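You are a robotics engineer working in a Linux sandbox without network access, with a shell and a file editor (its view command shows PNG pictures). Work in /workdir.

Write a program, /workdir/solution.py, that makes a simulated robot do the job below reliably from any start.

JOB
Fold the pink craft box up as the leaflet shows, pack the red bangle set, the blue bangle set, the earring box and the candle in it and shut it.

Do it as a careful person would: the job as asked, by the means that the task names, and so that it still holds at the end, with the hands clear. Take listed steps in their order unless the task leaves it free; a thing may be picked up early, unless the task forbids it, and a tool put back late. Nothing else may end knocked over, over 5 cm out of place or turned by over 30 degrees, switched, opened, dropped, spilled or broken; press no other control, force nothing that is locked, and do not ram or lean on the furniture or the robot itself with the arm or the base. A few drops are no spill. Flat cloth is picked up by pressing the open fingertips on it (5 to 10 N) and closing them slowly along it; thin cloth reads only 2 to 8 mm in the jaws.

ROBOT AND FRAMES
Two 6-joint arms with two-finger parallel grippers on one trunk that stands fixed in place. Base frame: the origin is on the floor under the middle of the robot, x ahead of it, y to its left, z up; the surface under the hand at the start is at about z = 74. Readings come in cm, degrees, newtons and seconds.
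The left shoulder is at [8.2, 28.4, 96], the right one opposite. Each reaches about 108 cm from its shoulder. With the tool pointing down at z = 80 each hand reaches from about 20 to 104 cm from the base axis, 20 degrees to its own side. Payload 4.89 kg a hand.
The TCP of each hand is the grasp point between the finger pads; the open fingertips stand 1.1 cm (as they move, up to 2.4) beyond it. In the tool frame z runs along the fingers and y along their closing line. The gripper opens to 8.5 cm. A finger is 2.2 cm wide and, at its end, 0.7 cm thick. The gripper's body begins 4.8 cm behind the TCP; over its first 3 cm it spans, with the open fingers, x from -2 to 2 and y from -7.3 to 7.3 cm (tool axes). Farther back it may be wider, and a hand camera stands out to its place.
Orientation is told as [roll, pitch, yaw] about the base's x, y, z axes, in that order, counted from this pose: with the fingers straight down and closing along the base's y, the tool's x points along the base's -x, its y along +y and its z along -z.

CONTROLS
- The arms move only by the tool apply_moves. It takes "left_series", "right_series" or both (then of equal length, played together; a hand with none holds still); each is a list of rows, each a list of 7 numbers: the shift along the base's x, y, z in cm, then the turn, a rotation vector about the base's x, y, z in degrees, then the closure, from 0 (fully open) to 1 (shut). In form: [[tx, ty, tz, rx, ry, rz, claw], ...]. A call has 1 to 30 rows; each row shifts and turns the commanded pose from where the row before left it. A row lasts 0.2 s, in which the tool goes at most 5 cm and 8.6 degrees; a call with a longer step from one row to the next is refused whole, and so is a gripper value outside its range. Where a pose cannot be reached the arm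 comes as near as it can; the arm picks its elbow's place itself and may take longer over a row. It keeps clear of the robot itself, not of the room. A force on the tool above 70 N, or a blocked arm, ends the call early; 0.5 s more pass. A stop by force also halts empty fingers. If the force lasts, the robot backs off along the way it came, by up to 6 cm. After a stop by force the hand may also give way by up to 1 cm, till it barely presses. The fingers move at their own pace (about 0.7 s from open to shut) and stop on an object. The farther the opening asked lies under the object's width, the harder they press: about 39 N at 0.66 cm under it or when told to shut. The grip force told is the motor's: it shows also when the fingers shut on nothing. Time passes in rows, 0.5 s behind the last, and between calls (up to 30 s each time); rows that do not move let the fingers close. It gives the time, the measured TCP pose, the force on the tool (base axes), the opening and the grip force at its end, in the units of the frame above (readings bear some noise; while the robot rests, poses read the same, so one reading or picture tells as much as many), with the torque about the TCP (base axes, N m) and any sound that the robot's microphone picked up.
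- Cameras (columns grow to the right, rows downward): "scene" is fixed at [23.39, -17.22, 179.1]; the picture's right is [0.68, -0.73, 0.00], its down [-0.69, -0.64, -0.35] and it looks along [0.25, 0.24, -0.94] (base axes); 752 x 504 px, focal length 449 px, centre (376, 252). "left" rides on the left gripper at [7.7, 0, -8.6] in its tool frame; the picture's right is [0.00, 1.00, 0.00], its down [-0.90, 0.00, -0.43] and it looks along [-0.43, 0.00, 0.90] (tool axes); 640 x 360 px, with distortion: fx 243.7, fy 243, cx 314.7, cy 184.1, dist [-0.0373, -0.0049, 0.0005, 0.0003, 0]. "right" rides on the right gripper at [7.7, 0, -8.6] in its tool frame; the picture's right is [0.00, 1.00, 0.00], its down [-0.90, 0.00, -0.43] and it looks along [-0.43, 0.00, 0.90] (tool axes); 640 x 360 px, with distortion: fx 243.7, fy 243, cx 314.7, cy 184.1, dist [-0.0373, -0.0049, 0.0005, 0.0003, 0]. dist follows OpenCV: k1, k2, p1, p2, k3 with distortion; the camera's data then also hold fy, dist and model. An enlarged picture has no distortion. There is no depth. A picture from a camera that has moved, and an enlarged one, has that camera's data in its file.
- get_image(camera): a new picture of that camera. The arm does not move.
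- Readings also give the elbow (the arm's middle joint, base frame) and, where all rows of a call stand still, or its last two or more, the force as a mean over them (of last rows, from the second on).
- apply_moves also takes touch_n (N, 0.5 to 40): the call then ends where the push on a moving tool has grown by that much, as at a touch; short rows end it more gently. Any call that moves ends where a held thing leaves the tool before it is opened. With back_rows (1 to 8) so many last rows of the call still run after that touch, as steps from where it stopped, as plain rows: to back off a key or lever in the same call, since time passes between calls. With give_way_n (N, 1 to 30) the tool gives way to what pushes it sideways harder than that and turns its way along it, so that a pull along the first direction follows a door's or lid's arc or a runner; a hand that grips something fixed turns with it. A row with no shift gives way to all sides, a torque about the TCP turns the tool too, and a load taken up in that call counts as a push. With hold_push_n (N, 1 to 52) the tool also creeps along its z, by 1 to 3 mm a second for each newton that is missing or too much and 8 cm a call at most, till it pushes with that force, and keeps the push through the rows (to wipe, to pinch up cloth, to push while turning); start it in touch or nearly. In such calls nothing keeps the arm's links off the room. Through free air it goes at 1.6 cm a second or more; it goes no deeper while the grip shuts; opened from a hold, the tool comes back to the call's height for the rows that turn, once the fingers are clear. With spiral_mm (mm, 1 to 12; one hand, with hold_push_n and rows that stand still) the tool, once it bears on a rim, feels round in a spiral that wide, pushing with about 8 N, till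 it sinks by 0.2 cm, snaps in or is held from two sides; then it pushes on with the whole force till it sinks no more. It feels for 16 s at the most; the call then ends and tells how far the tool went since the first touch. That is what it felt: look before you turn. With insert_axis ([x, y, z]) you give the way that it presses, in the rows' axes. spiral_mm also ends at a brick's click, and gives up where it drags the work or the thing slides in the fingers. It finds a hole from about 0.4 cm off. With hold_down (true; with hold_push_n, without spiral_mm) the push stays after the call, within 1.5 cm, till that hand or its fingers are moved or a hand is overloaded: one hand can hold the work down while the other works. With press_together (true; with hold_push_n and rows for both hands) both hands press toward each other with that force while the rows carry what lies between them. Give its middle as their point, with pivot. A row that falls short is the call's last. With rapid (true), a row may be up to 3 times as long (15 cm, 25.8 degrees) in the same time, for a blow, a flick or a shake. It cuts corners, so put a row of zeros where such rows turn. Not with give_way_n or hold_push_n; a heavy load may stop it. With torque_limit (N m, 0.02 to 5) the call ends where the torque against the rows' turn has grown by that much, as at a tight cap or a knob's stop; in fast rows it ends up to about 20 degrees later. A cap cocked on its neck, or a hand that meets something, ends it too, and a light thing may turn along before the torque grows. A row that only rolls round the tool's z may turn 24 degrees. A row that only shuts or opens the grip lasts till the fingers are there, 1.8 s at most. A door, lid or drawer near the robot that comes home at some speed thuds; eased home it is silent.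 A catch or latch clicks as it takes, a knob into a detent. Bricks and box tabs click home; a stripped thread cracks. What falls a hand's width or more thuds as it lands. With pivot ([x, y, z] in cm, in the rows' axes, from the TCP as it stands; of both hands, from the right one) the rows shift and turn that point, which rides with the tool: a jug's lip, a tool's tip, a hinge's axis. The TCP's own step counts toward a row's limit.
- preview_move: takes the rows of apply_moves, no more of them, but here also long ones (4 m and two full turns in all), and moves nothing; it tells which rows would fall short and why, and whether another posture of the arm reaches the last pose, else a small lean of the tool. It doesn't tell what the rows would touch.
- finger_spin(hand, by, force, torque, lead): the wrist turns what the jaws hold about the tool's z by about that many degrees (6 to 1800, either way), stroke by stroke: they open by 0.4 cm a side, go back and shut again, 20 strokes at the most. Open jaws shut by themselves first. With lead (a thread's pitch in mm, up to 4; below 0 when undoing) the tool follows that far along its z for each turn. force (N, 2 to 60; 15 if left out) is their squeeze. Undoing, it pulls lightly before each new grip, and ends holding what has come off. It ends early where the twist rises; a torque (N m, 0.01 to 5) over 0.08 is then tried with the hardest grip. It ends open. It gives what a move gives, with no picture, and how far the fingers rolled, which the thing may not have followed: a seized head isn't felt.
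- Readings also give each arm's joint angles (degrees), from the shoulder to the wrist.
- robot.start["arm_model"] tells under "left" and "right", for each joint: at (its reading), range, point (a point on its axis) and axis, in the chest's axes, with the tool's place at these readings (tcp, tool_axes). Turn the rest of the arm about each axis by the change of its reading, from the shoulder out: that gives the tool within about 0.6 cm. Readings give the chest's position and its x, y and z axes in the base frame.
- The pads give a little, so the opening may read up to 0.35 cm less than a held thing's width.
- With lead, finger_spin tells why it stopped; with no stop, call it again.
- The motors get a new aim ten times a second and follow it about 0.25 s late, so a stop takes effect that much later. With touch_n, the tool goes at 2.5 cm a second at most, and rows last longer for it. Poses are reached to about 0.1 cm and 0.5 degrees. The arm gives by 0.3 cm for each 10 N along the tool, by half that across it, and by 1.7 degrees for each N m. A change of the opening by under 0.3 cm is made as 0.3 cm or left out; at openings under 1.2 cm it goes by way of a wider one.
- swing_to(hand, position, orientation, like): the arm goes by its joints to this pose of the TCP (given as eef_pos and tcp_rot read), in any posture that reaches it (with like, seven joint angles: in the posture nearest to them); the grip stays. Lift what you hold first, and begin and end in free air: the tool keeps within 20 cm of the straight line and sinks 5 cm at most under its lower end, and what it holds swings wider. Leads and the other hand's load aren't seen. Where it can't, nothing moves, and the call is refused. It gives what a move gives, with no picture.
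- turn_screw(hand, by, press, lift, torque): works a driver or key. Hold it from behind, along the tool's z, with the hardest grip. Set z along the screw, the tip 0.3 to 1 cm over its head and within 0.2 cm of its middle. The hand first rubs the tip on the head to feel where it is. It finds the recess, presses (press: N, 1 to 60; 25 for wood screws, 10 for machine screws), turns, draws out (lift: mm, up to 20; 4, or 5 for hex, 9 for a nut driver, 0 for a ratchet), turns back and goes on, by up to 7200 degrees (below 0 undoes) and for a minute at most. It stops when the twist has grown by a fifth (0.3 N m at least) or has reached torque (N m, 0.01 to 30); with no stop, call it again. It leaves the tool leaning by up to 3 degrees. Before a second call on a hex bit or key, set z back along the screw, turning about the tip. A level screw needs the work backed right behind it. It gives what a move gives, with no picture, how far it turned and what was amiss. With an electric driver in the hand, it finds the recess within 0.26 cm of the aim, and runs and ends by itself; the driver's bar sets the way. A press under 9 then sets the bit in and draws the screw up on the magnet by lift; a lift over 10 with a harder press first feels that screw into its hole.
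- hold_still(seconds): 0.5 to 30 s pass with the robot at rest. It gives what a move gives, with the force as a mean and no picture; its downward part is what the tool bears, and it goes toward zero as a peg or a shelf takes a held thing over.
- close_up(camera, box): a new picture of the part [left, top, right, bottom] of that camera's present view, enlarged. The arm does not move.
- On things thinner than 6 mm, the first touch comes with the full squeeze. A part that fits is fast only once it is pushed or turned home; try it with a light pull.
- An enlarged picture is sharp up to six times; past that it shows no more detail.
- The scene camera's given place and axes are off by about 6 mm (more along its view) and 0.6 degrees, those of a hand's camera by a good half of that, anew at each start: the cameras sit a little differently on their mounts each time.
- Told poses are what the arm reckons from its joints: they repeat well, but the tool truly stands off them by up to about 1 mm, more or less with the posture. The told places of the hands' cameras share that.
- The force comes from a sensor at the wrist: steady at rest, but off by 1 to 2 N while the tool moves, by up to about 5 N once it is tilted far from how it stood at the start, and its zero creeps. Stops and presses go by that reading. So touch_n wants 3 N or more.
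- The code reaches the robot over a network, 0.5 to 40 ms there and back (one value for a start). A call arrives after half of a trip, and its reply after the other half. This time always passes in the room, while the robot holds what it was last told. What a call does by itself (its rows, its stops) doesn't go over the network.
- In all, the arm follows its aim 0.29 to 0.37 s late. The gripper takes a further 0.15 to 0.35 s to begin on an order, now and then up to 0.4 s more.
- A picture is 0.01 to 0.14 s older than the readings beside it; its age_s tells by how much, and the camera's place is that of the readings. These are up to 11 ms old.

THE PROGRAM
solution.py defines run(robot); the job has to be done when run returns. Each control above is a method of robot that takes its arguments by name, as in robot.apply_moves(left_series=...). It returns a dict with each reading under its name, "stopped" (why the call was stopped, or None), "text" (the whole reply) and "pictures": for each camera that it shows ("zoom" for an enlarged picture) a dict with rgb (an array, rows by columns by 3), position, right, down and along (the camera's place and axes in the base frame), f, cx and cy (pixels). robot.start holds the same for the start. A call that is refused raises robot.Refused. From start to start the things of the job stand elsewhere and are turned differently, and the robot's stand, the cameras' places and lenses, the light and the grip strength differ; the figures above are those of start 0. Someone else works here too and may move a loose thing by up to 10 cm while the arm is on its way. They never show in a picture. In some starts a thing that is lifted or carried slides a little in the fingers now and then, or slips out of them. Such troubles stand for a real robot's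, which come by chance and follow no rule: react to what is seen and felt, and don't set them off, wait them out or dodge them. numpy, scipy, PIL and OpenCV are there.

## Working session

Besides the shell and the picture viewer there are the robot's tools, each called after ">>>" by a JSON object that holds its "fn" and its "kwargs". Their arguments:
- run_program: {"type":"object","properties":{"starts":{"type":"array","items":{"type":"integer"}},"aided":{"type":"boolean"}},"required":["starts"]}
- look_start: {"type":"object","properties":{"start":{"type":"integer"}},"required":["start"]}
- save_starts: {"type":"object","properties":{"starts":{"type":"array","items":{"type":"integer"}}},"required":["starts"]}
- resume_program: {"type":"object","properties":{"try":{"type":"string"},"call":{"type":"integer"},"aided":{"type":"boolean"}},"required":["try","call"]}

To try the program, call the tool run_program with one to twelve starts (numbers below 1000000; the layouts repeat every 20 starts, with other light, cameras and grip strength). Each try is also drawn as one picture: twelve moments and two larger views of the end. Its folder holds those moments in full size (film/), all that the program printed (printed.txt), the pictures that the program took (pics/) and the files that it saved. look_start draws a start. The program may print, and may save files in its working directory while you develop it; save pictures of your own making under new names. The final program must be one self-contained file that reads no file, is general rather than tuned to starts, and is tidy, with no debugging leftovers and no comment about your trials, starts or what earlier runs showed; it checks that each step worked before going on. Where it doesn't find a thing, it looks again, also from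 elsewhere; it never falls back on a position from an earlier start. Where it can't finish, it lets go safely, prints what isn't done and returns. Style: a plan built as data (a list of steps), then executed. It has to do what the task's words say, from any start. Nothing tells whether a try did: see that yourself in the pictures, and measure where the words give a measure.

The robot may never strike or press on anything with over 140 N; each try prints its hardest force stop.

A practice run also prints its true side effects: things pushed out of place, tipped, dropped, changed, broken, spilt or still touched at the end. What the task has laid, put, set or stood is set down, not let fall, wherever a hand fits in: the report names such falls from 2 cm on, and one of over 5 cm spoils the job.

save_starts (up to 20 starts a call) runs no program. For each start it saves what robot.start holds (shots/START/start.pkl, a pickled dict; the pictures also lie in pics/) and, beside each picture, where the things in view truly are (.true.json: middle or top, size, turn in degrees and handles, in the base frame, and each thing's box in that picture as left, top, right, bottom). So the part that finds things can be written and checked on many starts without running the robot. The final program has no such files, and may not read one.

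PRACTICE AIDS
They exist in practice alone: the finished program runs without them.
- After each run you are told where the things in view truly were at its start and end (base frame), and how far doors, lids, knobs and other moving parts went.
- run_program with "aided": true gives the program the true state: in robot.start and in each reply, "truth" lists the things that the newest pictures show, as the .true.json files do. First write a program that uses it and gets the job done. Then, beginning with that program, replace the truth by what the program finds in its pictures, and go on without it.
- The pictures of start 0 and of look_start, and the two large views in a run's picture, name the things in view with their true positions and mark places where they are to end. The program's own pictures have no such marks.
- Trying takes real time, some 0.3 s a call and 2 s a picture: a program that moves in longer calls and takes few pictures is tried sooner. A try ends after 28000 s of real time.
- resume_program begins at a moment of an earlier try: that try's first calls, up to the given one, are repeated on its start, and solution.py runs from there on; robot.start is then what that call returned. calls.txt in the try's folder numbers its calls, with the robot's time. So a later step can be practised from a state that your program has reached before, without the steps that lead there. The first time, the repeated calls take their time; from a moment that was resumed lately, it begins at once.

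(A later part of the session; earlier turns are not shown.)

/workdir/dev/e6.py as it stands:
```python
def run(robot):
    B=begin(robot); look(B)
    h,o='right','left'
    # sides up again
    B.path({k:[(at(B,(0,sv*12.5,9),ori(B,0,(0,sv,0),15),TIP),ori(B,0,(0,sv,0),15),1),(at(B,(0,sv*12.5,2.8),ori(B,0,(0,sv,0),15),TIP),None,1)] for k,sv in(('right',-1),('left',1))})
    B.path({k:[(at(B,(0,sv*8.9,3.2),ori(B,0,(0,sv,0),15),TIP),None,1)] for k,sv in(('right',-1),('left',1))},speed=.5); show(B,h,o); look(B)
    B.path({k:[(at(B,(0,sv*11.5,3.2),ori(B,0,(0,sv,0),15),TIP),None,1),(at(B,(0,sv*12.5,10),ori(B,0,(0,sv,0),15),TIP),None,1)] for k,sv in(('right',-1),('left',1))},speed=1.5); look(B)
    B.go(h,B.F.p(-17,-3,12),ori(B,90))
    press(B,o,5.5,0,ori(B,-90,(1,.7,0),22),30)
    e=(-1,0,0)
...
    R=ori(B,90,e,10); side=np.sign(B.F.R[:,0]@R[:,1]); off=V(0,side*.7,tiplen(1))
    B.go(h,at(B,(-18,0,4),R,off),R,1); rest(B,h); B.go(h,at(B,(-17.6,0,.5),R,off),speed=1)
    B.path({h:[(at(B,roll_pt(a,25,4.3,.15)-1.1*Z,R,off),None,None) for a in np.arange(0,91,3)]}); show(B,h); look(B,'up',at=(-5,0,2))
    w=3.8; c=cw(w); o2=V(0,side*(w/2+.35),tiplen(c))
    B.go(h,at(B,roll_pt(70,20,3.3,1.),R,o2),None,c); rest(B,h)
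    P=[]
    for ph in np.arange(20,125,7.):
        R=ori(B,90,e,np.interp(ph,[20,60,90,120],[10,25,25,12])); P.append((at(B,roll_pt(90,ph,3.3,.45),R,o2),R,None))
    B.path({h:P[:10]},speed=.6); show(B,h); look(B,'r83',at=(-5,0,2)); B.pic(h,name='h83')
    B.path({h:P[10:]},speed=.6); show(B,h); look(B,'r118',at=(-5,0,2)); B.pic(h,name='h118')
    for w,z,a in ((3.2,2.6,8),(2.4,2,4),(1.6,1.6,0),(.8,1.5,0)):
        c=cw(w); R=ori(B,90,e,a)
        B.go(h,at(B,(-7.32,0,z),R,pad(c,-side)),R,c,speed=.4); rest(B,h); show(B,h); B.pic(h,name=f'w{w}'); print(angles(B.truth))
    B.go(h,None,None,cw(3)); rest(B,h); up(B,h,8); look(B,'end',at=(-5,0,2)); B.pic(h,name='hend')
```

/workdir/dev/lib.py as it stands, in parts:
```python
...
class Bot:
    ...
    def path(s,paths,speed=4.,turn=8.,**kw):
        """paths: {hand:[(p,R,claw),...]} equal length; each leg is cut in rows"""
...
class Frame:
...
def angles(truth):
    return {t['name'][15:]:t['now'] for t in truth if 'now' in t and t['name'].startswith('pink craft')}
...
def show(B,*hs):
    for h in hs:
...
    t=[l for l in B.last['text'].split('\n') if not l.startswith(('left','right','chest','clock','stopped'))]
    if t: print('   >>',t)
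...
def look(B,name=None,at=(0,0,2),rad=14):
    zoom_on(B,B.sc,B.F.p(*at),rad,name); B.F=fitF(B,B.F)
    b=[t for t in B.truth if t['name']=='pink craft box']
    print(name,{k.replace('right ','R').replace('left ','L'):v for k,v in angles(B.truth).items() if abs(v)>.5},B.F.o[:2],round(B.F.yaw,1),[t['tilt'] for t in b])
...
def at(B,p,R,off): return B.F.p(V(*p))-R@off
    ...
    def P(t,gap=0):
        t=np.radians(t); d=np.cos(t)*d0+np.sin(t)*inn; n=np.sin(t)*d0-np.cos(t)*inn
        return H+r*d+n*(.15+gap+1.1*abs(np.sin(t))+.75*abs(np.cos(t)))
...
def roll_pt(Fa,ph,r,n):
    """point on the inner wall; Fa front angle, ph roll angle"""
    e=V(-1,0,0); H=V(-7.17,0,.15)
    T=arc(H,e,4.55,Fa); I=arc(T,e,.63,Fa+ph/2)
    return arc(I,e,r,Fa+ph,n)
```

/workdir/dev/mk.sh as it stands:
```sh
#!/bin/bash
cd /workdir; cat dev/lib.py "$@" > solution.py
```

>>> {"fn": "resume_program", "kwargs": {"try": "runs/013_start5", "call": 89, "aided": true}}

```text
start 5: the program ran to its end; ended at 206 s after 51 calls; force stops 0; side effects: craft box is still touched; picture: runs/015_start5/film.png
truly, at the start (base frame, cm): pink craft box middle [49.8, -9.0, 74.1], turned -87.0 degrees; bangle set middle [35.6, 11.1, 74.9], turned -89.0 degrees; pink craft box inside top [50.0, -9.0, 74.3], turned -87.0 degrees; bangle set middle [57.1, -31.7, 74.9], turned 58.0 degrees; earring box middle [67.0, 12.1, 74.9], turned -125.0 degrees; candle middle [45.9, -32.7, 74.9], turned 6.0 degrees; pearl coil middle [60.6, -48.4, 74.5], turned 170.0 degrees; pink craft box left back ear middle [58.5, 1.9, 74.1], turned to 0.0 degrees (shut 90.0, open 0.0); pink craft box left lid wing middle [67.8, 1.4, 74.1], turned to 0.0 degrees (shut 90.0, open 0.0); pearl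 coil middle [54.0, -48.4, 74.5], turned 40.0 degrees; pink craft box left side middle [49.2, 1.4, 74.1], turned to 0.0 degrees (shut 90.0, open 0.0); pearl coil middle [60.6, -55.0, 74.5], turned -80.0 degrees; pearl coil middle [54.0, -55.0, 74.5], turned -150.0 degrees; pearl coil middle [47.4, -48.4, 74.5], turned 110.0 degrees; pink craft box right back ear middle [59.8, -18.8, 74.1], turned to 0.0 degrees (shut 90.0, open 0.0); pink craft box back wall middle [59.2, -8.5, 74.1], turned to -0.0 degrees (shut 90.0, open 0.0)
truly, at the end (base frame, cm): pink craft box middle [50.4, -9.1, 74.1], turned -85.0 degrees; bangle set middle [35.6, 11.1, 74.9], turned -89.0 degrees; pink craft box inside top [50.6, -9.1, 74.3], turned -85.0 degrees; bangle set middle [57.1, -31.7, 74.9], turned 58.0 degrees; earring box middle [67.0, 12.1, 74.9], turned -125.0 degrees; candle middle [45.9, -32.7, 74.9], turned 6.0 degrees; pink craft box back wall middle [59.8, -8.3, 74.1], turned to 0.2 degrees (shut 90.0, open 0.0); pink craft box left back ear middle [56.6, -2.1, 77.1], turned to 92.4 degrees (shut 90.0, open 0.0); pink craft box right back ear middle [57.7, -15.0, 77.1], turned to 91.0 degrees (shut 90.0, open 0.0); pink craft box left side middle [49.7, -0.2, 76.3], turned to 71.0 degrees (shut 90.0, open 0.0); pink craft box left front ear middle [43.2, -3.4, 77.2], turned to 90.2 degrees (shut 90.0, open 0.0); pink craft box right front ear middle [44.2, -15.8, 77.2], turned to 90.4 degrees (shut 90.0, open 0.0); pink craft box right side middle [51.1, -17.9, 76.3], turned to 71.1 degrees (shut 90.0, open 0.0); pink craft box front wall middle [41.0, -9.8, 74.2], turned to 0.2 degrees (shut 90.0, open 0.0); pink craft box inner wall middle [36.4, -10.2, 75.8],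 turned to 3.7 degrees (shut 90.0, open 0.0); pink craft box lid middle [68.7, -7.6, 74.2], turned to -0.1 degrees (shut 90.0, open 0.0)
truly, parts that move: pink craft box left back ear turns from 90 (shut) to 0 (open) degrees: 0 at the start, 0 to 92.5 on the way, 92.4 at the end; pink craft box left lid wing turns from 90 (shut) to 0 (open) degrees: 0 at the start, 0 to 0 on the way, -0 at the end; pink craft box left side turns from 90 (shut) to 0 (open) degrees: 0 at the start, 0 to 92 on the way, 71 at the end; pink craft box right back ear turns from 90 (shut) to 0 (open) degrees: 0 at the start, 0 to 91.1 on the way, 91 at the end; pink craft box back wall turns from 90 (shut) to 0 (open) degrees: -0 at the start, -0.1 to 0.2 on the way, 0.2 at the end; pink craft box right side turns from 90 (shut) to 0 (open) degrees: 59.7 at the start, 59.7 to 92 on the way, 71.1 at the end; pink craft box right front ear turns from 90 (shut) to 0 (open) degrees: 90.5 at the start, 90.4 to 90.5 on the way, 90.4 at the end; pink craft box left front ear turns from 90 (shut) to 0 (open) degrees: 90.3 at the start, 90.2 to 90.3 on the way, 90.2 at the end
 170.6 pos [40.7  -9.84 80.79] cmd [40.8  -9.77 80.35] F [-6.8, -3.8, 15.1]  w 6.16
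pried {'Lback ear': 92.5, 'inner wall': 2.9, 'Rback ear': 91.1, 'wall top': 30.1, 'Rfront ear': 90.4, 'Lfront ear': 90.3, 'Lside': 71.0, 'Rside': 71.1} [50.44 -9.04] 4.5 [0]
    right t 183.8 pos [44.1  -9.6  84.31] cmd [44.01 -9.55 84.38] F [-0.2, -0.7, -0.6]  w 0.0
up {'Lback ear': 92.5, 'Rback ear': 91.0, 'Rfront ear': 90.4, 'Lfront ear': 90.3, 'Lside': 71.0, 'Rside': 71.1, 'wall top': 30.3, 'inner wall': 3.7} [50.44 -9.04] 4.5 [0]
    right t 190.2 pos [44.04 -9.52 81.03] cmd [43.94 -9.55 81.1 ] F [-0.4, -1.0, -0.5]  w 3.8
r83 {'Lback ear': 92.4, 'Rback ear': 91.0, 'Lfront ear': 90.3, 'Rfront ear': 90.4, 'wall top': 30.3, 'inner wall': 3.7, 'Lside': 71.0, 'Rside': 71.1} [50.44 -9.06] 4.5 [0]
    right t 191.9 pos [44.37 -9.45 79.51] cmd [44.26 -9.53 79.55] F [0.1, -1.8, 0.2]  w 3.8
r118 {'Lback ear': 92.4, 'Lfront ear': 90.3, 'Rfront ear': 90.4, 'Rback ear': 91.0, 'wall top': 30.3, 'inner wall': 3.7, 'Lside': 71.0, 'Rside': 71.1} [50.44 -9.06] 4.5 [0]
    right t 195.0 pos [44.55 -9.45 78.95] cmd [44.4  -9.53 79.1 ] F [-0.6, -1.3, 0.0] [-0.52, -1.28, 0.19] w 3.19
{'back wall': 0.2, 'left back ear': 92.4, 'front wall': 0.2, 'left front ear': 90.3, 'right front ear': 90.4, 'right back ear': 91.0, 'wall top': 30.3, 'inner wall': 3.7, 'left side': 71.0, 'right side': 71.1}
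    right t 197.2 pos [44.35 -9.46 78.4 ] cmd [44.17 -9.55 78.43] F [-0.8, -0.4, -0.5] [-0.52, -0.35, -0.23] w 2.39
{'back wall': 0.2, 'front wall': 0.2, 'left back ear': 92.4, 'left front ear': 90.3, 'right front ear': 90.4, 'wall top': 30.3, 'right back ear': 91.0, 'inner wall': 3.7, 'left side': 71.0, 'right side': 71.1}
    right t 199.5 pos [44.08 -9.55 77.91] cmd [43.94 -9.57 77.99] F [0.2, -1.0, 0.3] [0.24, -0.74, 0.19] w 1.6
{'back wall': 0.2, 'front wall': 0.2, 'left back ear': 92.4, 'left front ear': 90.3, 'right front ear': 90.4, 'wall top': 30.3, 'right back ear': 91.0, 'inner wall': 3.7, 'left side': 71.0, 'right side': 71.1}
    right t 202.3 pos [43.68 -9.53 77.78] cmd [43.54 -9.6  77.89] F [0.4, -0.8, 0.6] [0.32, -1.04, 0.44] w 0.8
{'back wall': 0.2, 'front wall': 0.2, 'left back ear': 92.4, 'left front ear': 90.3, 'wall top': 30.3, 'right front ear': 90.4, 'right back ear': 91.0, 'inner wall': 3.7, 'left side': 71.0, 'right side': 71.1}
end {'Lback ear': 92.4, 'Rback ear': 91.0, 'Lside': 71.0, 'Lfront ear': 90.2, 'Rfront ear': 90.4, 'Rside': 71.1, 'inner wall': 3.7} [50.44 -9.06] 4.5 [0]
```

```bash
cd /workdir; grep -n "" runs/015_start5/calls.txt | sed -n 88,112p | cut -d: -f2| tr '\n' ';'; python3 - <<'E'
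s=open('dev/e6.py').read()
a=s.index("    B.path({h:[(at(B,roll_pt(a,25"); b=s.index("    w=3.8")
s=s[:a]+'''    P=[]
    for a in np.arange(0,91,3):
        ph=np.interp(a,[0,9,50,90],[35,58,50,30]); tot=a+ph
        p=roll_pt(a,ph,4.3,.15)-1.2*Z if tot<90 else roll_pt(a,ph,3.1,.15)
        P.append((at(B,p,R,off),None,None))
    B.path({h:P[:15]},speed=.6); show(B,h); look(B,'half',at=(-5,0,2))
    B.path({h:P[15:]},speed=.6); show(B,h); look(B,'up',at=(-5,0,2))
'''+s[b:]
s=s.replace("print(angles(B.truth))","print({k:v for k,v in angles(B.truth).items() if 'back' not in k})")
open('dev/e6.py','w').write(s)
E
dev/mk.sh dev/e6.py
```

```text
88 138.3 s apply_moves;89 139.8 s apply_moves;90 139.9 s get_image;91 139.9 s close_up;92 141.8 s apply_moves;93 144.0 s apply_moves;94 144.0 s close_up;95 146.1 s apply_moves;96 146.1 s close_up;97 149.2 s apply_moves;98 153.0 s apply_moves;99 154.2 s apply_moves;100 155.9 s apply_moves;101 157.7 s apply_moves;102 158.7 s apply_moves;103 159.9 s apply_moves;104 161.8 s apply_moves;105 162.6 s apply_moves;106 164.2 s apply_moves;107 170.6 s apply_moves;108 171.9 s apply_moves;109 172.0 s close_up;110 173.8 s apply_moves;111 175.0 s apply_moves;112 176.4 s apply_moves;
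```

>>> {"fn": "resume_program", "kwargs": {"try": "runs/013_start5", "call": 89, "aided": true}}

```text
start 5: the program ran to its end; ended at 206 s after 52 calls; force stops 0; side effects: craft box is still touched; picture: runs/016_start5/film.png
truly, at the start (base frame, cm): pink craft box middle [49.8, -9.0, 74.1], turned -87.0 degrees; bangle set middle [35.6, 11.1, 74.9], turned -89.0 degrees; pink craft box inside top [50.0, -9.0, 74.3], turned -87.0 degrees; bangle set middle [57.1, -31.7, 74.9], turned 58.0 degrees; earring box middle [67.0, 12.1, 74.9], turned -125.0 degrees; candle middle [45.9, -32.7, 74.9], turned 6.0 degrees; pearl coil middle [60.6, -48.4, 74.5], turned 170.0 degrees; pink craft box left back ear middle [58.5, 1.9, 74.1], turned to 0.0 degrees (shut 90.0, open 0.0); pink craft box left lid wing middle [67.8, 1.4, 74.1], turned to 0.0 degrees (shut 90.0, open 0.0); pearl coil middle [54.0, -48.4, 74.5], turned 40.0 degrees; pink craft box left side middle [49.2, 1.4, 74.1], turned to 0.0 degrees (shut 90.0, open 0.0); pearl coil middle [60.6, -55.0, 74.5], turned -80.0 degrees; pearl coil middle [54.0, -55.0, 74.5], turned -150.0 degrees; pearl coil middle [47.4, -48.4, 74.5], turned 110.0 degrees; pink craft box right back ear middle [59.8, -18.8, 74.1], turned to 0.0 degrees (shut 90.0, open 0.0); pink craft box back wall middle [59.2, -8.5, 74.1], turned to -0.0 degrees (shut 90.0, open 0.0)
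truly, at the end (base frame, cm): pink craft box middle [50.5, -9.0, 74.1], turned -85.0 degrees; bangle set middle [35.6, 11.1, 74.9], turned -89.0 degrees; pink craft box inside top [50.6, -9.0, 74.3], turned -85.0 degrees; bangle set middle [57.1, -31.7, 74.9], turned 58.0 degrees; earring box middle [67.0, 12.1, 74.9], turned -125.0 degrees; candle middle [45.9, -32.7, 74.9], turned 6.0 degrees; pink craft box back wall middle [59.9, -8.3, 74.1], turned to 0.2 degrees (shut 90.0, open 0.0); pink craft box left back ear middle [56.6, -2.0, 77.1], turned to 92.4 degrees (shut 90.0, open 0.0); pink craft box right back ear middle [57.7, -14.9, 77.1], turned to 91.0 degrees (shut 90.0, open 0.0); pink craft box left side middle [49.8, -0.2, 76.3], turned to 71.0 degrees (shut 90.0, open 0.0); pink craft box left front ear middle [43.2, -3.4, 77.2], turned to 90.2 degrees (shut 90.0, open 0.0); pink craft box right front ear middle [44.2, -15.7, 77.2], turned to 90.4 degrees (shut 90.0, open 0.0); pink craft box right side middle [51.2, -17.9, 76.3], turned to 71.1 degrees (shut 90.0, open 0.0); pink craft box front wall middle [41.1, -9.8, 74.2], turned to -0.0 degrees (shut 90.0, open 0.0); pink craft box lid middle [68.7, -7.6, 74.2], turned to -0.2 degrees (shut 90.0, open 0.0); pink craft box inner wall middle [36.3, -10.2, 75.6], turned to 2.1 degrees (shut 90.0, open 0.0)
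truly, parts that move: pink craft box left back ear turns from 90 (shut) to 0 (open) degrees: 0 at the start, 0 to 92.5 on the way, 92.4 at the end; pink craft box left lid wing turns from 90 (shut) to 0 (open) degrees: 0 at the start, 0 to 0 on the way, -0 at the end; pink craft box left side turns from 90 (shut) to 0 (open) degrees: 0 at the start, 0 to 92 on the way, 71 at the end; pink craft box right back ear turns from 90 (shut) to 0 (open) degrees: 0 at the start, 0 to 91.1 on the way, 91 at the end; pink craft box back wall turns from 90 (shut) to 0 (open) degrees: -0 at the start, -0.2 to 0.2 on the way, 0.2 at the end; pink craft box right side turns from 90 (shut) to 0 (open) degrees: 59.7 at the start, 59.7 to 92 on the way, 71.1 at the end; pink craft box right front ear turns from 90 (shut) to 0 (open) degrees: 90.5 at the start, 90.4 to 90.5 on the way, 90.4 at the end; pink craft box left front ear turns from 90 (shut) to 0 (open) degrees: 90.3 at the start, 90.2 to 90.3 on the way, 90.2 at the end
pos [40.78 -9.82 80.24] cmd [40.8  -9.77 80.34] F [-2.5, -1.0, 1.1]  w 6.0
pried {'Lback ear': 92.5, 'inner wall': 2.9, 'Rback ear': 91.1, 'wall top': 28.8, 'Lfront ear': 90.3, 'Rfront ear': 90.4, 'Lside': 71.0, 'Rside': 71.1} [50.46 -9.  ] 4.7 [0]
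    right t 179.8 pos [38.7  -9.96 83.02] cmd [38.65 -9.97 83.09] F [-0.3, -0.9, -0.1]  w 0.0
half {'Lback ear': 92.5, 'Rback ear': 91.0, 'inner wall': 2.1, 'wall top': 28.7, 'Lfront ear': 90.3, 'Rfront ear': 90.4, 'Lside': 71.0, 'Rside': 71.1} [50.46 -9.04] 4.5 [0]
    right t 183.6 pos [43.81 -9.53 84.22] cmd [43.8  -9.55 84.27] F [-0.4, -0.7, -0.2]  w 0.0
up {'Lback ear': 92.4, 'Rback ear': 91.0, 'Lfront ear': 90.3, 'Rfront ear': 90.4, 'Lside': 71.0, 'wall top': 28.7, 'Rside': 71.1, 'inner wall': 2.1} [50.46 -9.04] 4.5 [0]
    right t 190.1 pos [44.02 -9.5  81.06] cmd [43.96 -9.55 81.1 ] F [0.0, -1.1, -0.6]  w 3.8
r83 {'Lback ear': 92.4, 'Rback ear': 91.0, 'Lfront ear': 90.2, 'Rfront ear': 90.4, 'wall top': 28.7, 'inner wall': 2.1, 'Lside': 71.0, 'Rside': 71.1} [50.46 -9.04] 4.5 [0]
    right t 191.8 pos [44.31 -9.42 79.47] cmd [44.28 -9.53 79.55] F [-0.6, -1.5, 0.0]  w 3.8
r118 {'Lback ear': 92.4, 'Lfront ear': 90.2, 'Rfront ear': 90.4, 'Rback ear': 91.0, 'wall top': 28.7, 'inner wall': 2.1, 'Lside': 71.0, 'Rside': 71.1} [50.46 -9.04] 4.5 [0]
    right t 194.9 pos [44.53 -9.44 78.99] cmd [44.42 -9.51 79.1 ] F [-0.9, -0.8, 0.4] [-0.51, -0.92, 0.14] w 3.19
{'front wall': -0.0, 'left front ear': 90.2, 'right front ear': 90.4, 'wall top': 28.7, 'inner wall': 2.1, 'left side': 71.0, 'right side': 71.1}
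    right t 197.1 pos [44.3  -9.47 78.33] cmd [44.19 -9.53 78.43] F [-0.3, -0.1, -0.1] [-0.58, -0.23, 0.14] w 2.39
{'front wall': -0.0, 'left front ear': 90.2, 'right front ear': 90.4, 'wall top': 28.7, 'inner wall': 2.1, 'left side': 71.0, 'right side': 71.1}
    right t 199.4 pos [44.06 -9.44 77.95] cmd [43.96 -9.55 77.99] F [0.2, -0.4, 0.9] [0.25, -0.62, 0.46] w 1.6
{'front wall': -0.0, 'left front ear': 90.2, 'right front ear': 90.4, 'wall top': 28.7, 'inner wall': 2.1, 'left side': 71.0, 'right side': 71.1}
    right t 202.2 pos [43.65 -9.46 77.78] cmd [43.56 -9.58 77.89] F [0.6, -0.6, 0.4] [0.62, -0.53, 0.5] w 0.8
{'front wall': -0.0, 'left front ear': 90.2, 'wall top': 28.7, 'right front ear': 90.4, 'inner wall': 2.1, 'left side': 71.0, 'right side': 71.1}
end {'Lback ear': 92.4, 'Rback ear': 91.0, 'Lside': 71.0, 'Lfront ear': 90.2, 'Rfront ear': 90.4, 'Rside': 71.1, 'inner wall': 2.1} [50.46 -9.04] 4.5 [0]
```

```bash
cd /workdir && ls && cat dev/lib.py && cat dev/e5.py && cat dev/e6.py
```

```text
dev
geo.py
pics
rect.py
runs
shots
solution.py
start0
summ.py
import numpy as np, cv2, pickle
from scipy.spatial.transform import Rotation as Rot
np.set_printoptions(precision=2, suppress=True, linewidth=200)
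R0=np.diag([-1.,1.,-1.])
def V(*a): return np.array(a,float)
def unit(v): v=np.asarray(v,float); return v/np.linalg.norm(v)
def rot(ax,deg): return Rot.from_rotvec(unit(ax)*np.radians(deg)).as_matrix()
X,Y,Z=np.eye(3)
class Bot:
    def __init__(s,robot):
        s.r=robot; s.last=robot.start; s.cmd={}; s.claw={}; s.n=0
        s.read={}
        s.take(robot.start)
        for h in('left','right'):
            s.sync(h); s.claw[h]=float(np.clip(1-s.read[h+'_gripper_width']/8.5,0,1))
            if s.claw[h]>.95: s.claw[h]=1.
    def take(s,r):
        s.read.update(r); s.last=r
    def pose(s,h):
        return np.array(s.read[h+'_eef_pos'],float), Rot.from_euler('xyz',s.read[h+'_tcp_rot'],degrees=True).as_matrix()@R0
    def sync(s,h): s.cmd[h]=s.pose(h)
    def path(s,paths,speed=4.,turn=8.,**kw):
        """paths: {hand:[(p,R,claw),...]} equal length; each leg is cut in rows"""
        hs=list(paths); rows={h:[] for h in hs}
        cur={h:(*s.cmd[h],s.claw[h]) for h in hs}
        for i in range(len(paths[hs[0]])):
            tg={}
            n=1
            for h in hs:
                p,R,c=paths[h][i]; p0,Ra,c0=cur[h]
                p=p0 if p is None else np.asarray(p,float); R=Ra if R is None else R; c=c0 if c is None else c
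                rv=Rot.from_matrix(R@Ra.T).as_rotvec(degrees=True)
                tg[h]=(p-p0,rv,c); cur[h]=(p,R,c)
                n=max(n,int(np.ceil(np.linalg.norm(p-p0)/speed-1e-6)),int(np.ceil(np.linalg.norm(rv)/turn-1e-6)))
            for h in hs:
                d,rv,c=tg[h]; rows[h]+= [[*map(float,d/n),*map(float,rv/n),float(c)]]*n
        N=len(rows[hs[0]])
        for a in range(0,N,30):
            r=s.r.apply_moves(**{h+'_series':rows[h][a:a+30] for h in hs},**kw); s.take(r)
            if r['stopped']:
                print('STOP',r['stopped'][:70])
                for h in hs: s.sync(h); s.claw[h]=cur[h][2]
                return r
        for h in hs: s.cmd[h]=cur[h][:2]; s.claw[h]=cur[h][2]
        return r
    def go(s,h,p=None,R=None,c=None,**kw): return s.path({h:[(p,R,c)]},**kw)
    def pic(s,cam,box=None,name=None):
        r=s.r.get_image(camera=cam) if box is None else s.r.close_up(camera=cam,box=[int(round(b)) for b in box])
        p=r['pictures'][cam if box is None else 'zoom']; s.truth=r.get('truth')
        if name: cv2.imwrite(name+'.png',p['rgb'][...,::-1]); pickle.dump(p,open(name+'.pkl','wb'))
        return p
def project(c,P):
    P=np.asarray(P,float)-c['position']; z=P@c['along']; x=P@c['right']/z; y=P@c['down']/z
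    if 'dist' in c:
        k1,k2,p1,p2,k3=c['dist']; r2=x*x+y*y; g=1+k1*r2+k2*r2*r2+k3*r2**3
        x,y=x*g+2*p1*x*y+p2*(r2+2*x*x), y*g+p1*(r2+2*y*y)+2*p2*x*y
    return np.stack([c['cx']+c['f']*x,c['cy']+c.get('fy',c['f'])*y],-1)
class Frame:
    def __init__(s,o,yaw): s.o=V(o[0],o[1],74.); s.yaw=yaw; s.R=rot(Z,yaw)
    def p(s,*a): return s.o+(np.asarray(a[0],float) if len(a)==1 else V(*a))@s.R.T
    def inv(s,p): return (np.asarray(p)-s.o)@s.R
def truth_frame(truth):
    b=[t for t in truth if t['name']=='pink craft box'][0]
    return Frame(b['centre'],b['yaw']+90)
def angles(truth):
    return {t['name'][15:]:t['now'] for t in truth if 'now' in t and t['name'].startswith('pink craft')}
def zoom_on(B,cam0,P,rad,name=None,cam='scene'):
    uv=project(cam0,P); d=np.linalg.norm(np.asarray(P)-cam0['position']); r=rad*cam0['f']/d
    H,W=cam0['rgb'].shape[:2]
    return B.pic(cam,[max(0,uv[0]-r*W/H),max(0,uv[1]-r),min(W,uv[0]+r*W/H),min(H,uv[1]+r)],name)
PIV={'right side':(0,-8.15),'left side':(0,8.15),'front wall':(-7.17,0),'back wall':(7.17,0)}
def tiplen(c):
    w=8.5*(1-c); dy=w/2-.57
    return np.sqrt(5.75**2-dy*dy)-4.4+1.04
def show(B,*hs):
    for h in hs:
        print('   ',h,'t',B.read['clock'],'pos',np.array(B.read[h+'_eef_pos']),'cmd',B.cmd[h][0],'F',B.read[h+'_force'],B.last.get(h+'_mean force',''),'w',B.read[h+'_gripper_width'])
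    t=[l for l in B.last['text'].split('\n') if not l.startswith(('left','right','chest','clock','stopped'))]
    if t: print('   >>',t)
def state(B,F,name=None,at=(0,0,2),rad=14):
    zoom_on(B,B.sc,F.p(*at),rad,name)
    b=[t for t in B.truth if t['name']=='pink craft box']
    print(name,{k:v for k,v in angles(B.truth).items() if abs(v)>0},[(F.inv(t['centre']),t['yaw']+90,t['tilt']) for t in b])
def pad(c,side,x=0,back=0):
    """tool-frame point at the inner end edge of the finger on the tool's +y (side=1) or -y side"""
    return V(x,side*4.26*(1-c),tiplen(c)-back)
def hold(B,F,h,u,v,R,n=15):
    tl=tiplen(1)
    p=F.p(u,v,.3+.35)-R[:,2]*tl
    B.go(h,p+V(0,0,1.2),R,1)
    B.go(h,p+V(0,0,-1),speed=.3,touch_n=4)
    B.path({h:[(None,None,None)]*5},hold_push_n=n,hold_down=True,insert_axis=[0,0,-1]); show(B,h)
def fitF(B,F):
    """box frame from the truth"""
    A=[];P=[]
    for t in B.truth:
        n=t['name'][15:]
        if n in PIV: A.append(PIV[n]);P.append(t['pivot'][:2])
        if t['name']=='pink craft box': A.append((0,0));P.append(t['centre'][:2])
    if len(A)<3: print('no fit');return F
    A=np.array(A);P=np.array(P);a=A-A.mean(0);p=P-P.mean(0)
    y=np.arctan2((a[:,0]*p[:,1]-a[:,1]*p[:,0]).sum(),(a*p).sum());R=rot(Z,np.degrees(y))[:2,:2]
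    return Frame(P.mean(0)-R@A.mean(0),np.degrees(y))
def look(B,name=None,at=(0,0,2),rad=14):
    zoom_on(B,B.sc,B.F.p(*at),rad,name); B.F=fitF(B,B.F)
    b=[t for t in B.truth if t['name']=='pink craft box']
    print(name,{k.replace('right ','R').replace('left ','L'):v for k,v in angles(B.truth).items() if abs(v)>.5},B.F.o[:2],round(B.F.yaw,1),[t['tilt'] for t in b])
def ori(B,yaw=0,lean=(0,0,0),deg=0):
    """tool turned by yaw in the box frame, its body leaning towards lean"""
    R=rot(Z,yaw)@R0
    if deg: R=rot(np.cross(Z,unit(lean)),deg)@R
    return B.F.R@R
def at(B,p,R,off): return B.F.p(V(*p))-R@off
TIP=V(0,0,tiplen(1))
def tip(B,h,off=TIP):
    p,R=B.pose(h); return B.F.inv(p+R@off)
def rest(B,h,n=3): return B.path({h:[(None,None,None)]*n})
def press(B,h,u,v,R,n=30,z=.3):
    B.go(h,at(B,(u,v,7),R,TIP),R,1)
    B.go(h,at(B,(u,v,z+1.2),R,TIP),speed=2.5)
    B.go(h,at(B,(u,v,z-1),R,TIP),speed=.3,touch_n=4)
    B.path({h:[(None,None,None)]*6},hold_push_n=n,hold_down=True,insert_axis=[0,0,-1]); show(B,h)
def up(B,h,dz=8):
    B.sync(h); B.go(h,B.cmd[h][0]+V(0,0,dz),speed=2); B.sync(h)
def arc(H,e,r,th,n=0):
    t=np.radians(th); e=V(*e)
    return V(*H)+r*(np.cos(t)*e+np.sin(t)*Z)+n*(np.sin(t)*e-np.cos(t)*Z)
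def pry(B,h,H,e,L,yaw,top=50,pre=.55):
    c=.3; R=ori(B,yaw,e,4.5); side=np.sign((B.F.R@V(*e))@R[:,1]); off=pad(c,side)
    out=arc(H,e,L+.8,0); out[2]=0
    B.go(h,at(B,out+7*Z,R,off),R,c)
    B.go(h,at(B,out+.7*Z,R,off),speed=2.5)
    B.go(h,at(B,out-.5*Z,R,off),speed=.15,touch_n=3)
    z=tip(B,h,off)[2]-.03; H=V(H[0],H[1],z); print('table',z)
    B.go(h,at(B,out+z*Z,R,off))
    B.go(h,at(B,arc(H,e,L-pre+.1,0),R,off),speed=.3); show(B,h)
    B.path({h:[(at(B,arc(H,e,L-pre+.1,t),R,off),None,None) for t in np.arange(3,top+1,3)]}); show(B,h)
    B.go(h,at(B,arc(H,e,L+1.2,top-10),R,off),speed=.6)
def push(B,h,H,e,L,yaw,top,start=20,lean=15,wait=0):
    R=ori(B,yaw,e,lean); side=-np.sign((B.F.R@V(*e))@R[:,1]); off=V(0,side*.7,tiplen(1))
    r=L-1.1
    B.go(h,at(B,arc(H,e,L+1.5,0)+3.5*Z,R,off),R,1); rest(B,h)
    B.go(h,at(B,arc(H,e,L+1.,0)+.4*Z,R,off),speed=1)
    P=[]
    for t in np.arange(start,top+.1,5):
        if t<90: p=arc(H,e,L,t,.15)-1.1*Z*min(1,t/30)
        else: p=arc(H,e,r,t,.15)
        P.append((at(B,p,R,off),None,None))
    B.path({h:P},speed=.6); rest(B,h,3+int(wait*5)); show(B,h)
    return R,off,r
def unpush(B,h,H,e,R,off,r,top):
    P=[(at(B,arc(H,e,r,t,.15),R,off),None,None) for t in np.arange(top,top*.5,-10)]
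    B.path({h:P}); B.go(h,at(B,arc(H,e,r,top*.5,1.5),R,off),speed=1)
    B.go(h,B.cmd[h][0]+5*Z,speed=2)
def ear(B,h,su,sv,wall,top=150,r=4.):
    """fold the ear at the corner su,sv inwards"""
    w=np.radians(wall); upv=V(0,sv*np.cos(w),np.sin(w)); inn=V(0,-sv*np.sin(w),np.cos(w)); d0=V(su,0,0)
    H=V(su*6.85,sv*8.15,.15)+2.2*upv
    R=ori(B,0,(0,sv,0),90-wall)
    def P(t,gap=0):
        t=np.radians(t); d=np.cos(t)*d0+np.sin(t)*inn; n=np.sin(t)*d0-np.cos(t)*inn
        return H+r*d+n*(.15+gap+1.1*abs(np.sin(t))+.75*abs(np.cos(t)))
    B.go(h,at(B,P(0,1)+5*Z,R,TIP),R,1); B.go(h,at(B,P(0,1),R,TIP),speed=2)
    B.path({h:[(at(B,P(t),R,TIP),None,None) for t in np.arange(0,top+1,7.5)]}); rest(B,h,5); show(B,h)
    look(B,f'ear{su}{sv}')
    B.path({h:[(at(B,P(t),R,TIP),None,None) for t in np.arange(top,60,-15)]})
    B.go(h,B.cmd[h][0]+6*Z,speed=2)
def begin(robot):
    B=Bot(robot); B.sc=B.pic('scene'); B.F=truth_frame(B.truth); return B
def cw(w): return float(np.clip(1-w/8.52,0,1))
def roll_pt(Fa,ph,r,n):
    """point on the inner wall; Fa front angle, ph roll angle"""
    e=V(-1,0,0); H=V(-7.17,0,.15)
    T=arc(H,e,4.55,Fa); I=arc(T,e,.63,Fa+ph/2)
    return arc(I,e,r,Fa+ph,n)
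def run(robot):
    B=begin(robot); look(B)
    for h,o,sv in (('right','left',-1),('left','right',1)):
        B.go(h,B.F.p(0,sv*18,14),ori(B),1)
        press(B,o,0,-sv*4.5,ori(B,0,(0,-sv,0),22),32)
        H=(0,sv*8.15,.15); e=(0,sv,0)
        look(B)
        pry(B,h,H,e,4.55,0); look(B)
        R,off,r=push(B,h,H,e,4.55,0,130,wait=2); look(B,'over')
        unpush(B,h,H,e,R,off,r,130); look(B)
        for su in (-1,1): ear(B,h,su,sv,72,165); look(B)
        up(B,h,4); B.go(h,B.F.p(0,sv*22,16),ori(B)); up(B,o,10)
    B.go('right',B.F.p(0,-22,16),ori(B)); look(B,'end')
def run(robot):
    B=begin(robot); look(B)
    h,o='right','left'
    # sides up again
    B.path({k:[(at(B,(0,sv*12.5,9),ori(B,0,(0,sv,0),15),TIP),ori(B,0,(0,sv,0),15),1),(at(B,(0,sv*12.5,2.8),ori(B,0,(0,sv,0),15),TIP),None,1)] for k,sv in(('right',-1),('left',1))})
    B.path({k:[(at(B,(0,sv*8.9,3.2),ori(B,0,(0,sv,0),15),TIP),None,1)] for k,sv in(('right',-1),('left',1))},speed=.5); show(B,h,o); look(B)
    B.path({k:[(at(B,(0,sv*11.5,3.2),ori(B,0,(0,sv,0),15),TIP),None,1),(at(B,(0,sv*12.5,10),ori(B,0,(0,sv,0),15),TIP),None,1)] for k,sv in(('right',-1),('left',1))},speed=1.5); look(B)
    B.go(h,B.F.p(-17,-3,12),ori(B,90))
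    press(B,o,5.5,0,ori(B,-90,(1,.7,0),22),30)
    e=(-1,0,0)
    pry(B,h,(-12.,0,.15),e,4.65,90,top=87); look(B,'pried',at=(-5,0,2))
    R=ori(B,90,e,10); side=np.sign(B.F.R[:,0]@R[:,1]); off=V(0,side*.7,tiplen(1))
    B.go(h,at(B,(-18,0,4),R,off),R,1); rest(B,h); B.go(h,at(B,(-17.6,0,.5),R,off),speed=1)
    P=[]
    for a in np.arange(0,91,3):
        ph=np.interp(a,[0,9,50,90],[35,58,50,30]); tot=a+ph
        p=roll_pt(a,ph,4.3,.15)-1.2*Z if tot<90 else roll_pt(a,ph,3.1,.15)
        P.append((at(B,p,R,off),None,None))
    B.path({h:P[:15]},speed=.6); show(B,h); look(B,'half',at=(-5,0,2))
    B.path({h:P[15:]},speed=.6); show(B,h); look(B,'up',at=(-5,0,2))
    w=3.8; c=cw(w); o2=V(0,side*(w/2+.35),tiplen(c))
    B.go(h,at(B,roll_pt(70,20,3.3,1.),R,o2),None,c); rest(B,h)
    P=[]
    for ph in np.arange(20,125,7.):
        R=ori(B,90,e,np.interp(ph,[20,60,90,120],[10,25,25,12])); P.append((at(B,roll_pt(90,ph,3.3,.45),R,o2),R,None))
    B.path({h:P[:10]},speed=.6); show(B,h); look(B,'r83',at=(-5,0,2)); B.pic(h,name='h83')
    B.path({h:P[10:]},speed=.6); show(B,h); look(B,'r118',at=(-5,0,2)); B.pic(h,name='h118')
    for w,z,a in ((3.2,2.6,8),(2.4,2,4),(1.6,1.6,0),(.8,1.5,0)):
        c=cw(w); R=ori(B,90,e,a)
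        B.go(h,at(B,(-7.32,0,z),R,pad(c,-side)),R,c,speed=.4); rest(B,h); show(B,h); B.pic(h,name=f'w{w}'); print({k:v for k,v in angles(B.truth).items() if 'back' not in k})
    B.go(h,None,None,cw(3)); rest(B,h); up(B,h,8); look(B,'end',at=(-5,0,2)); B.pic(h,name='hend')
```

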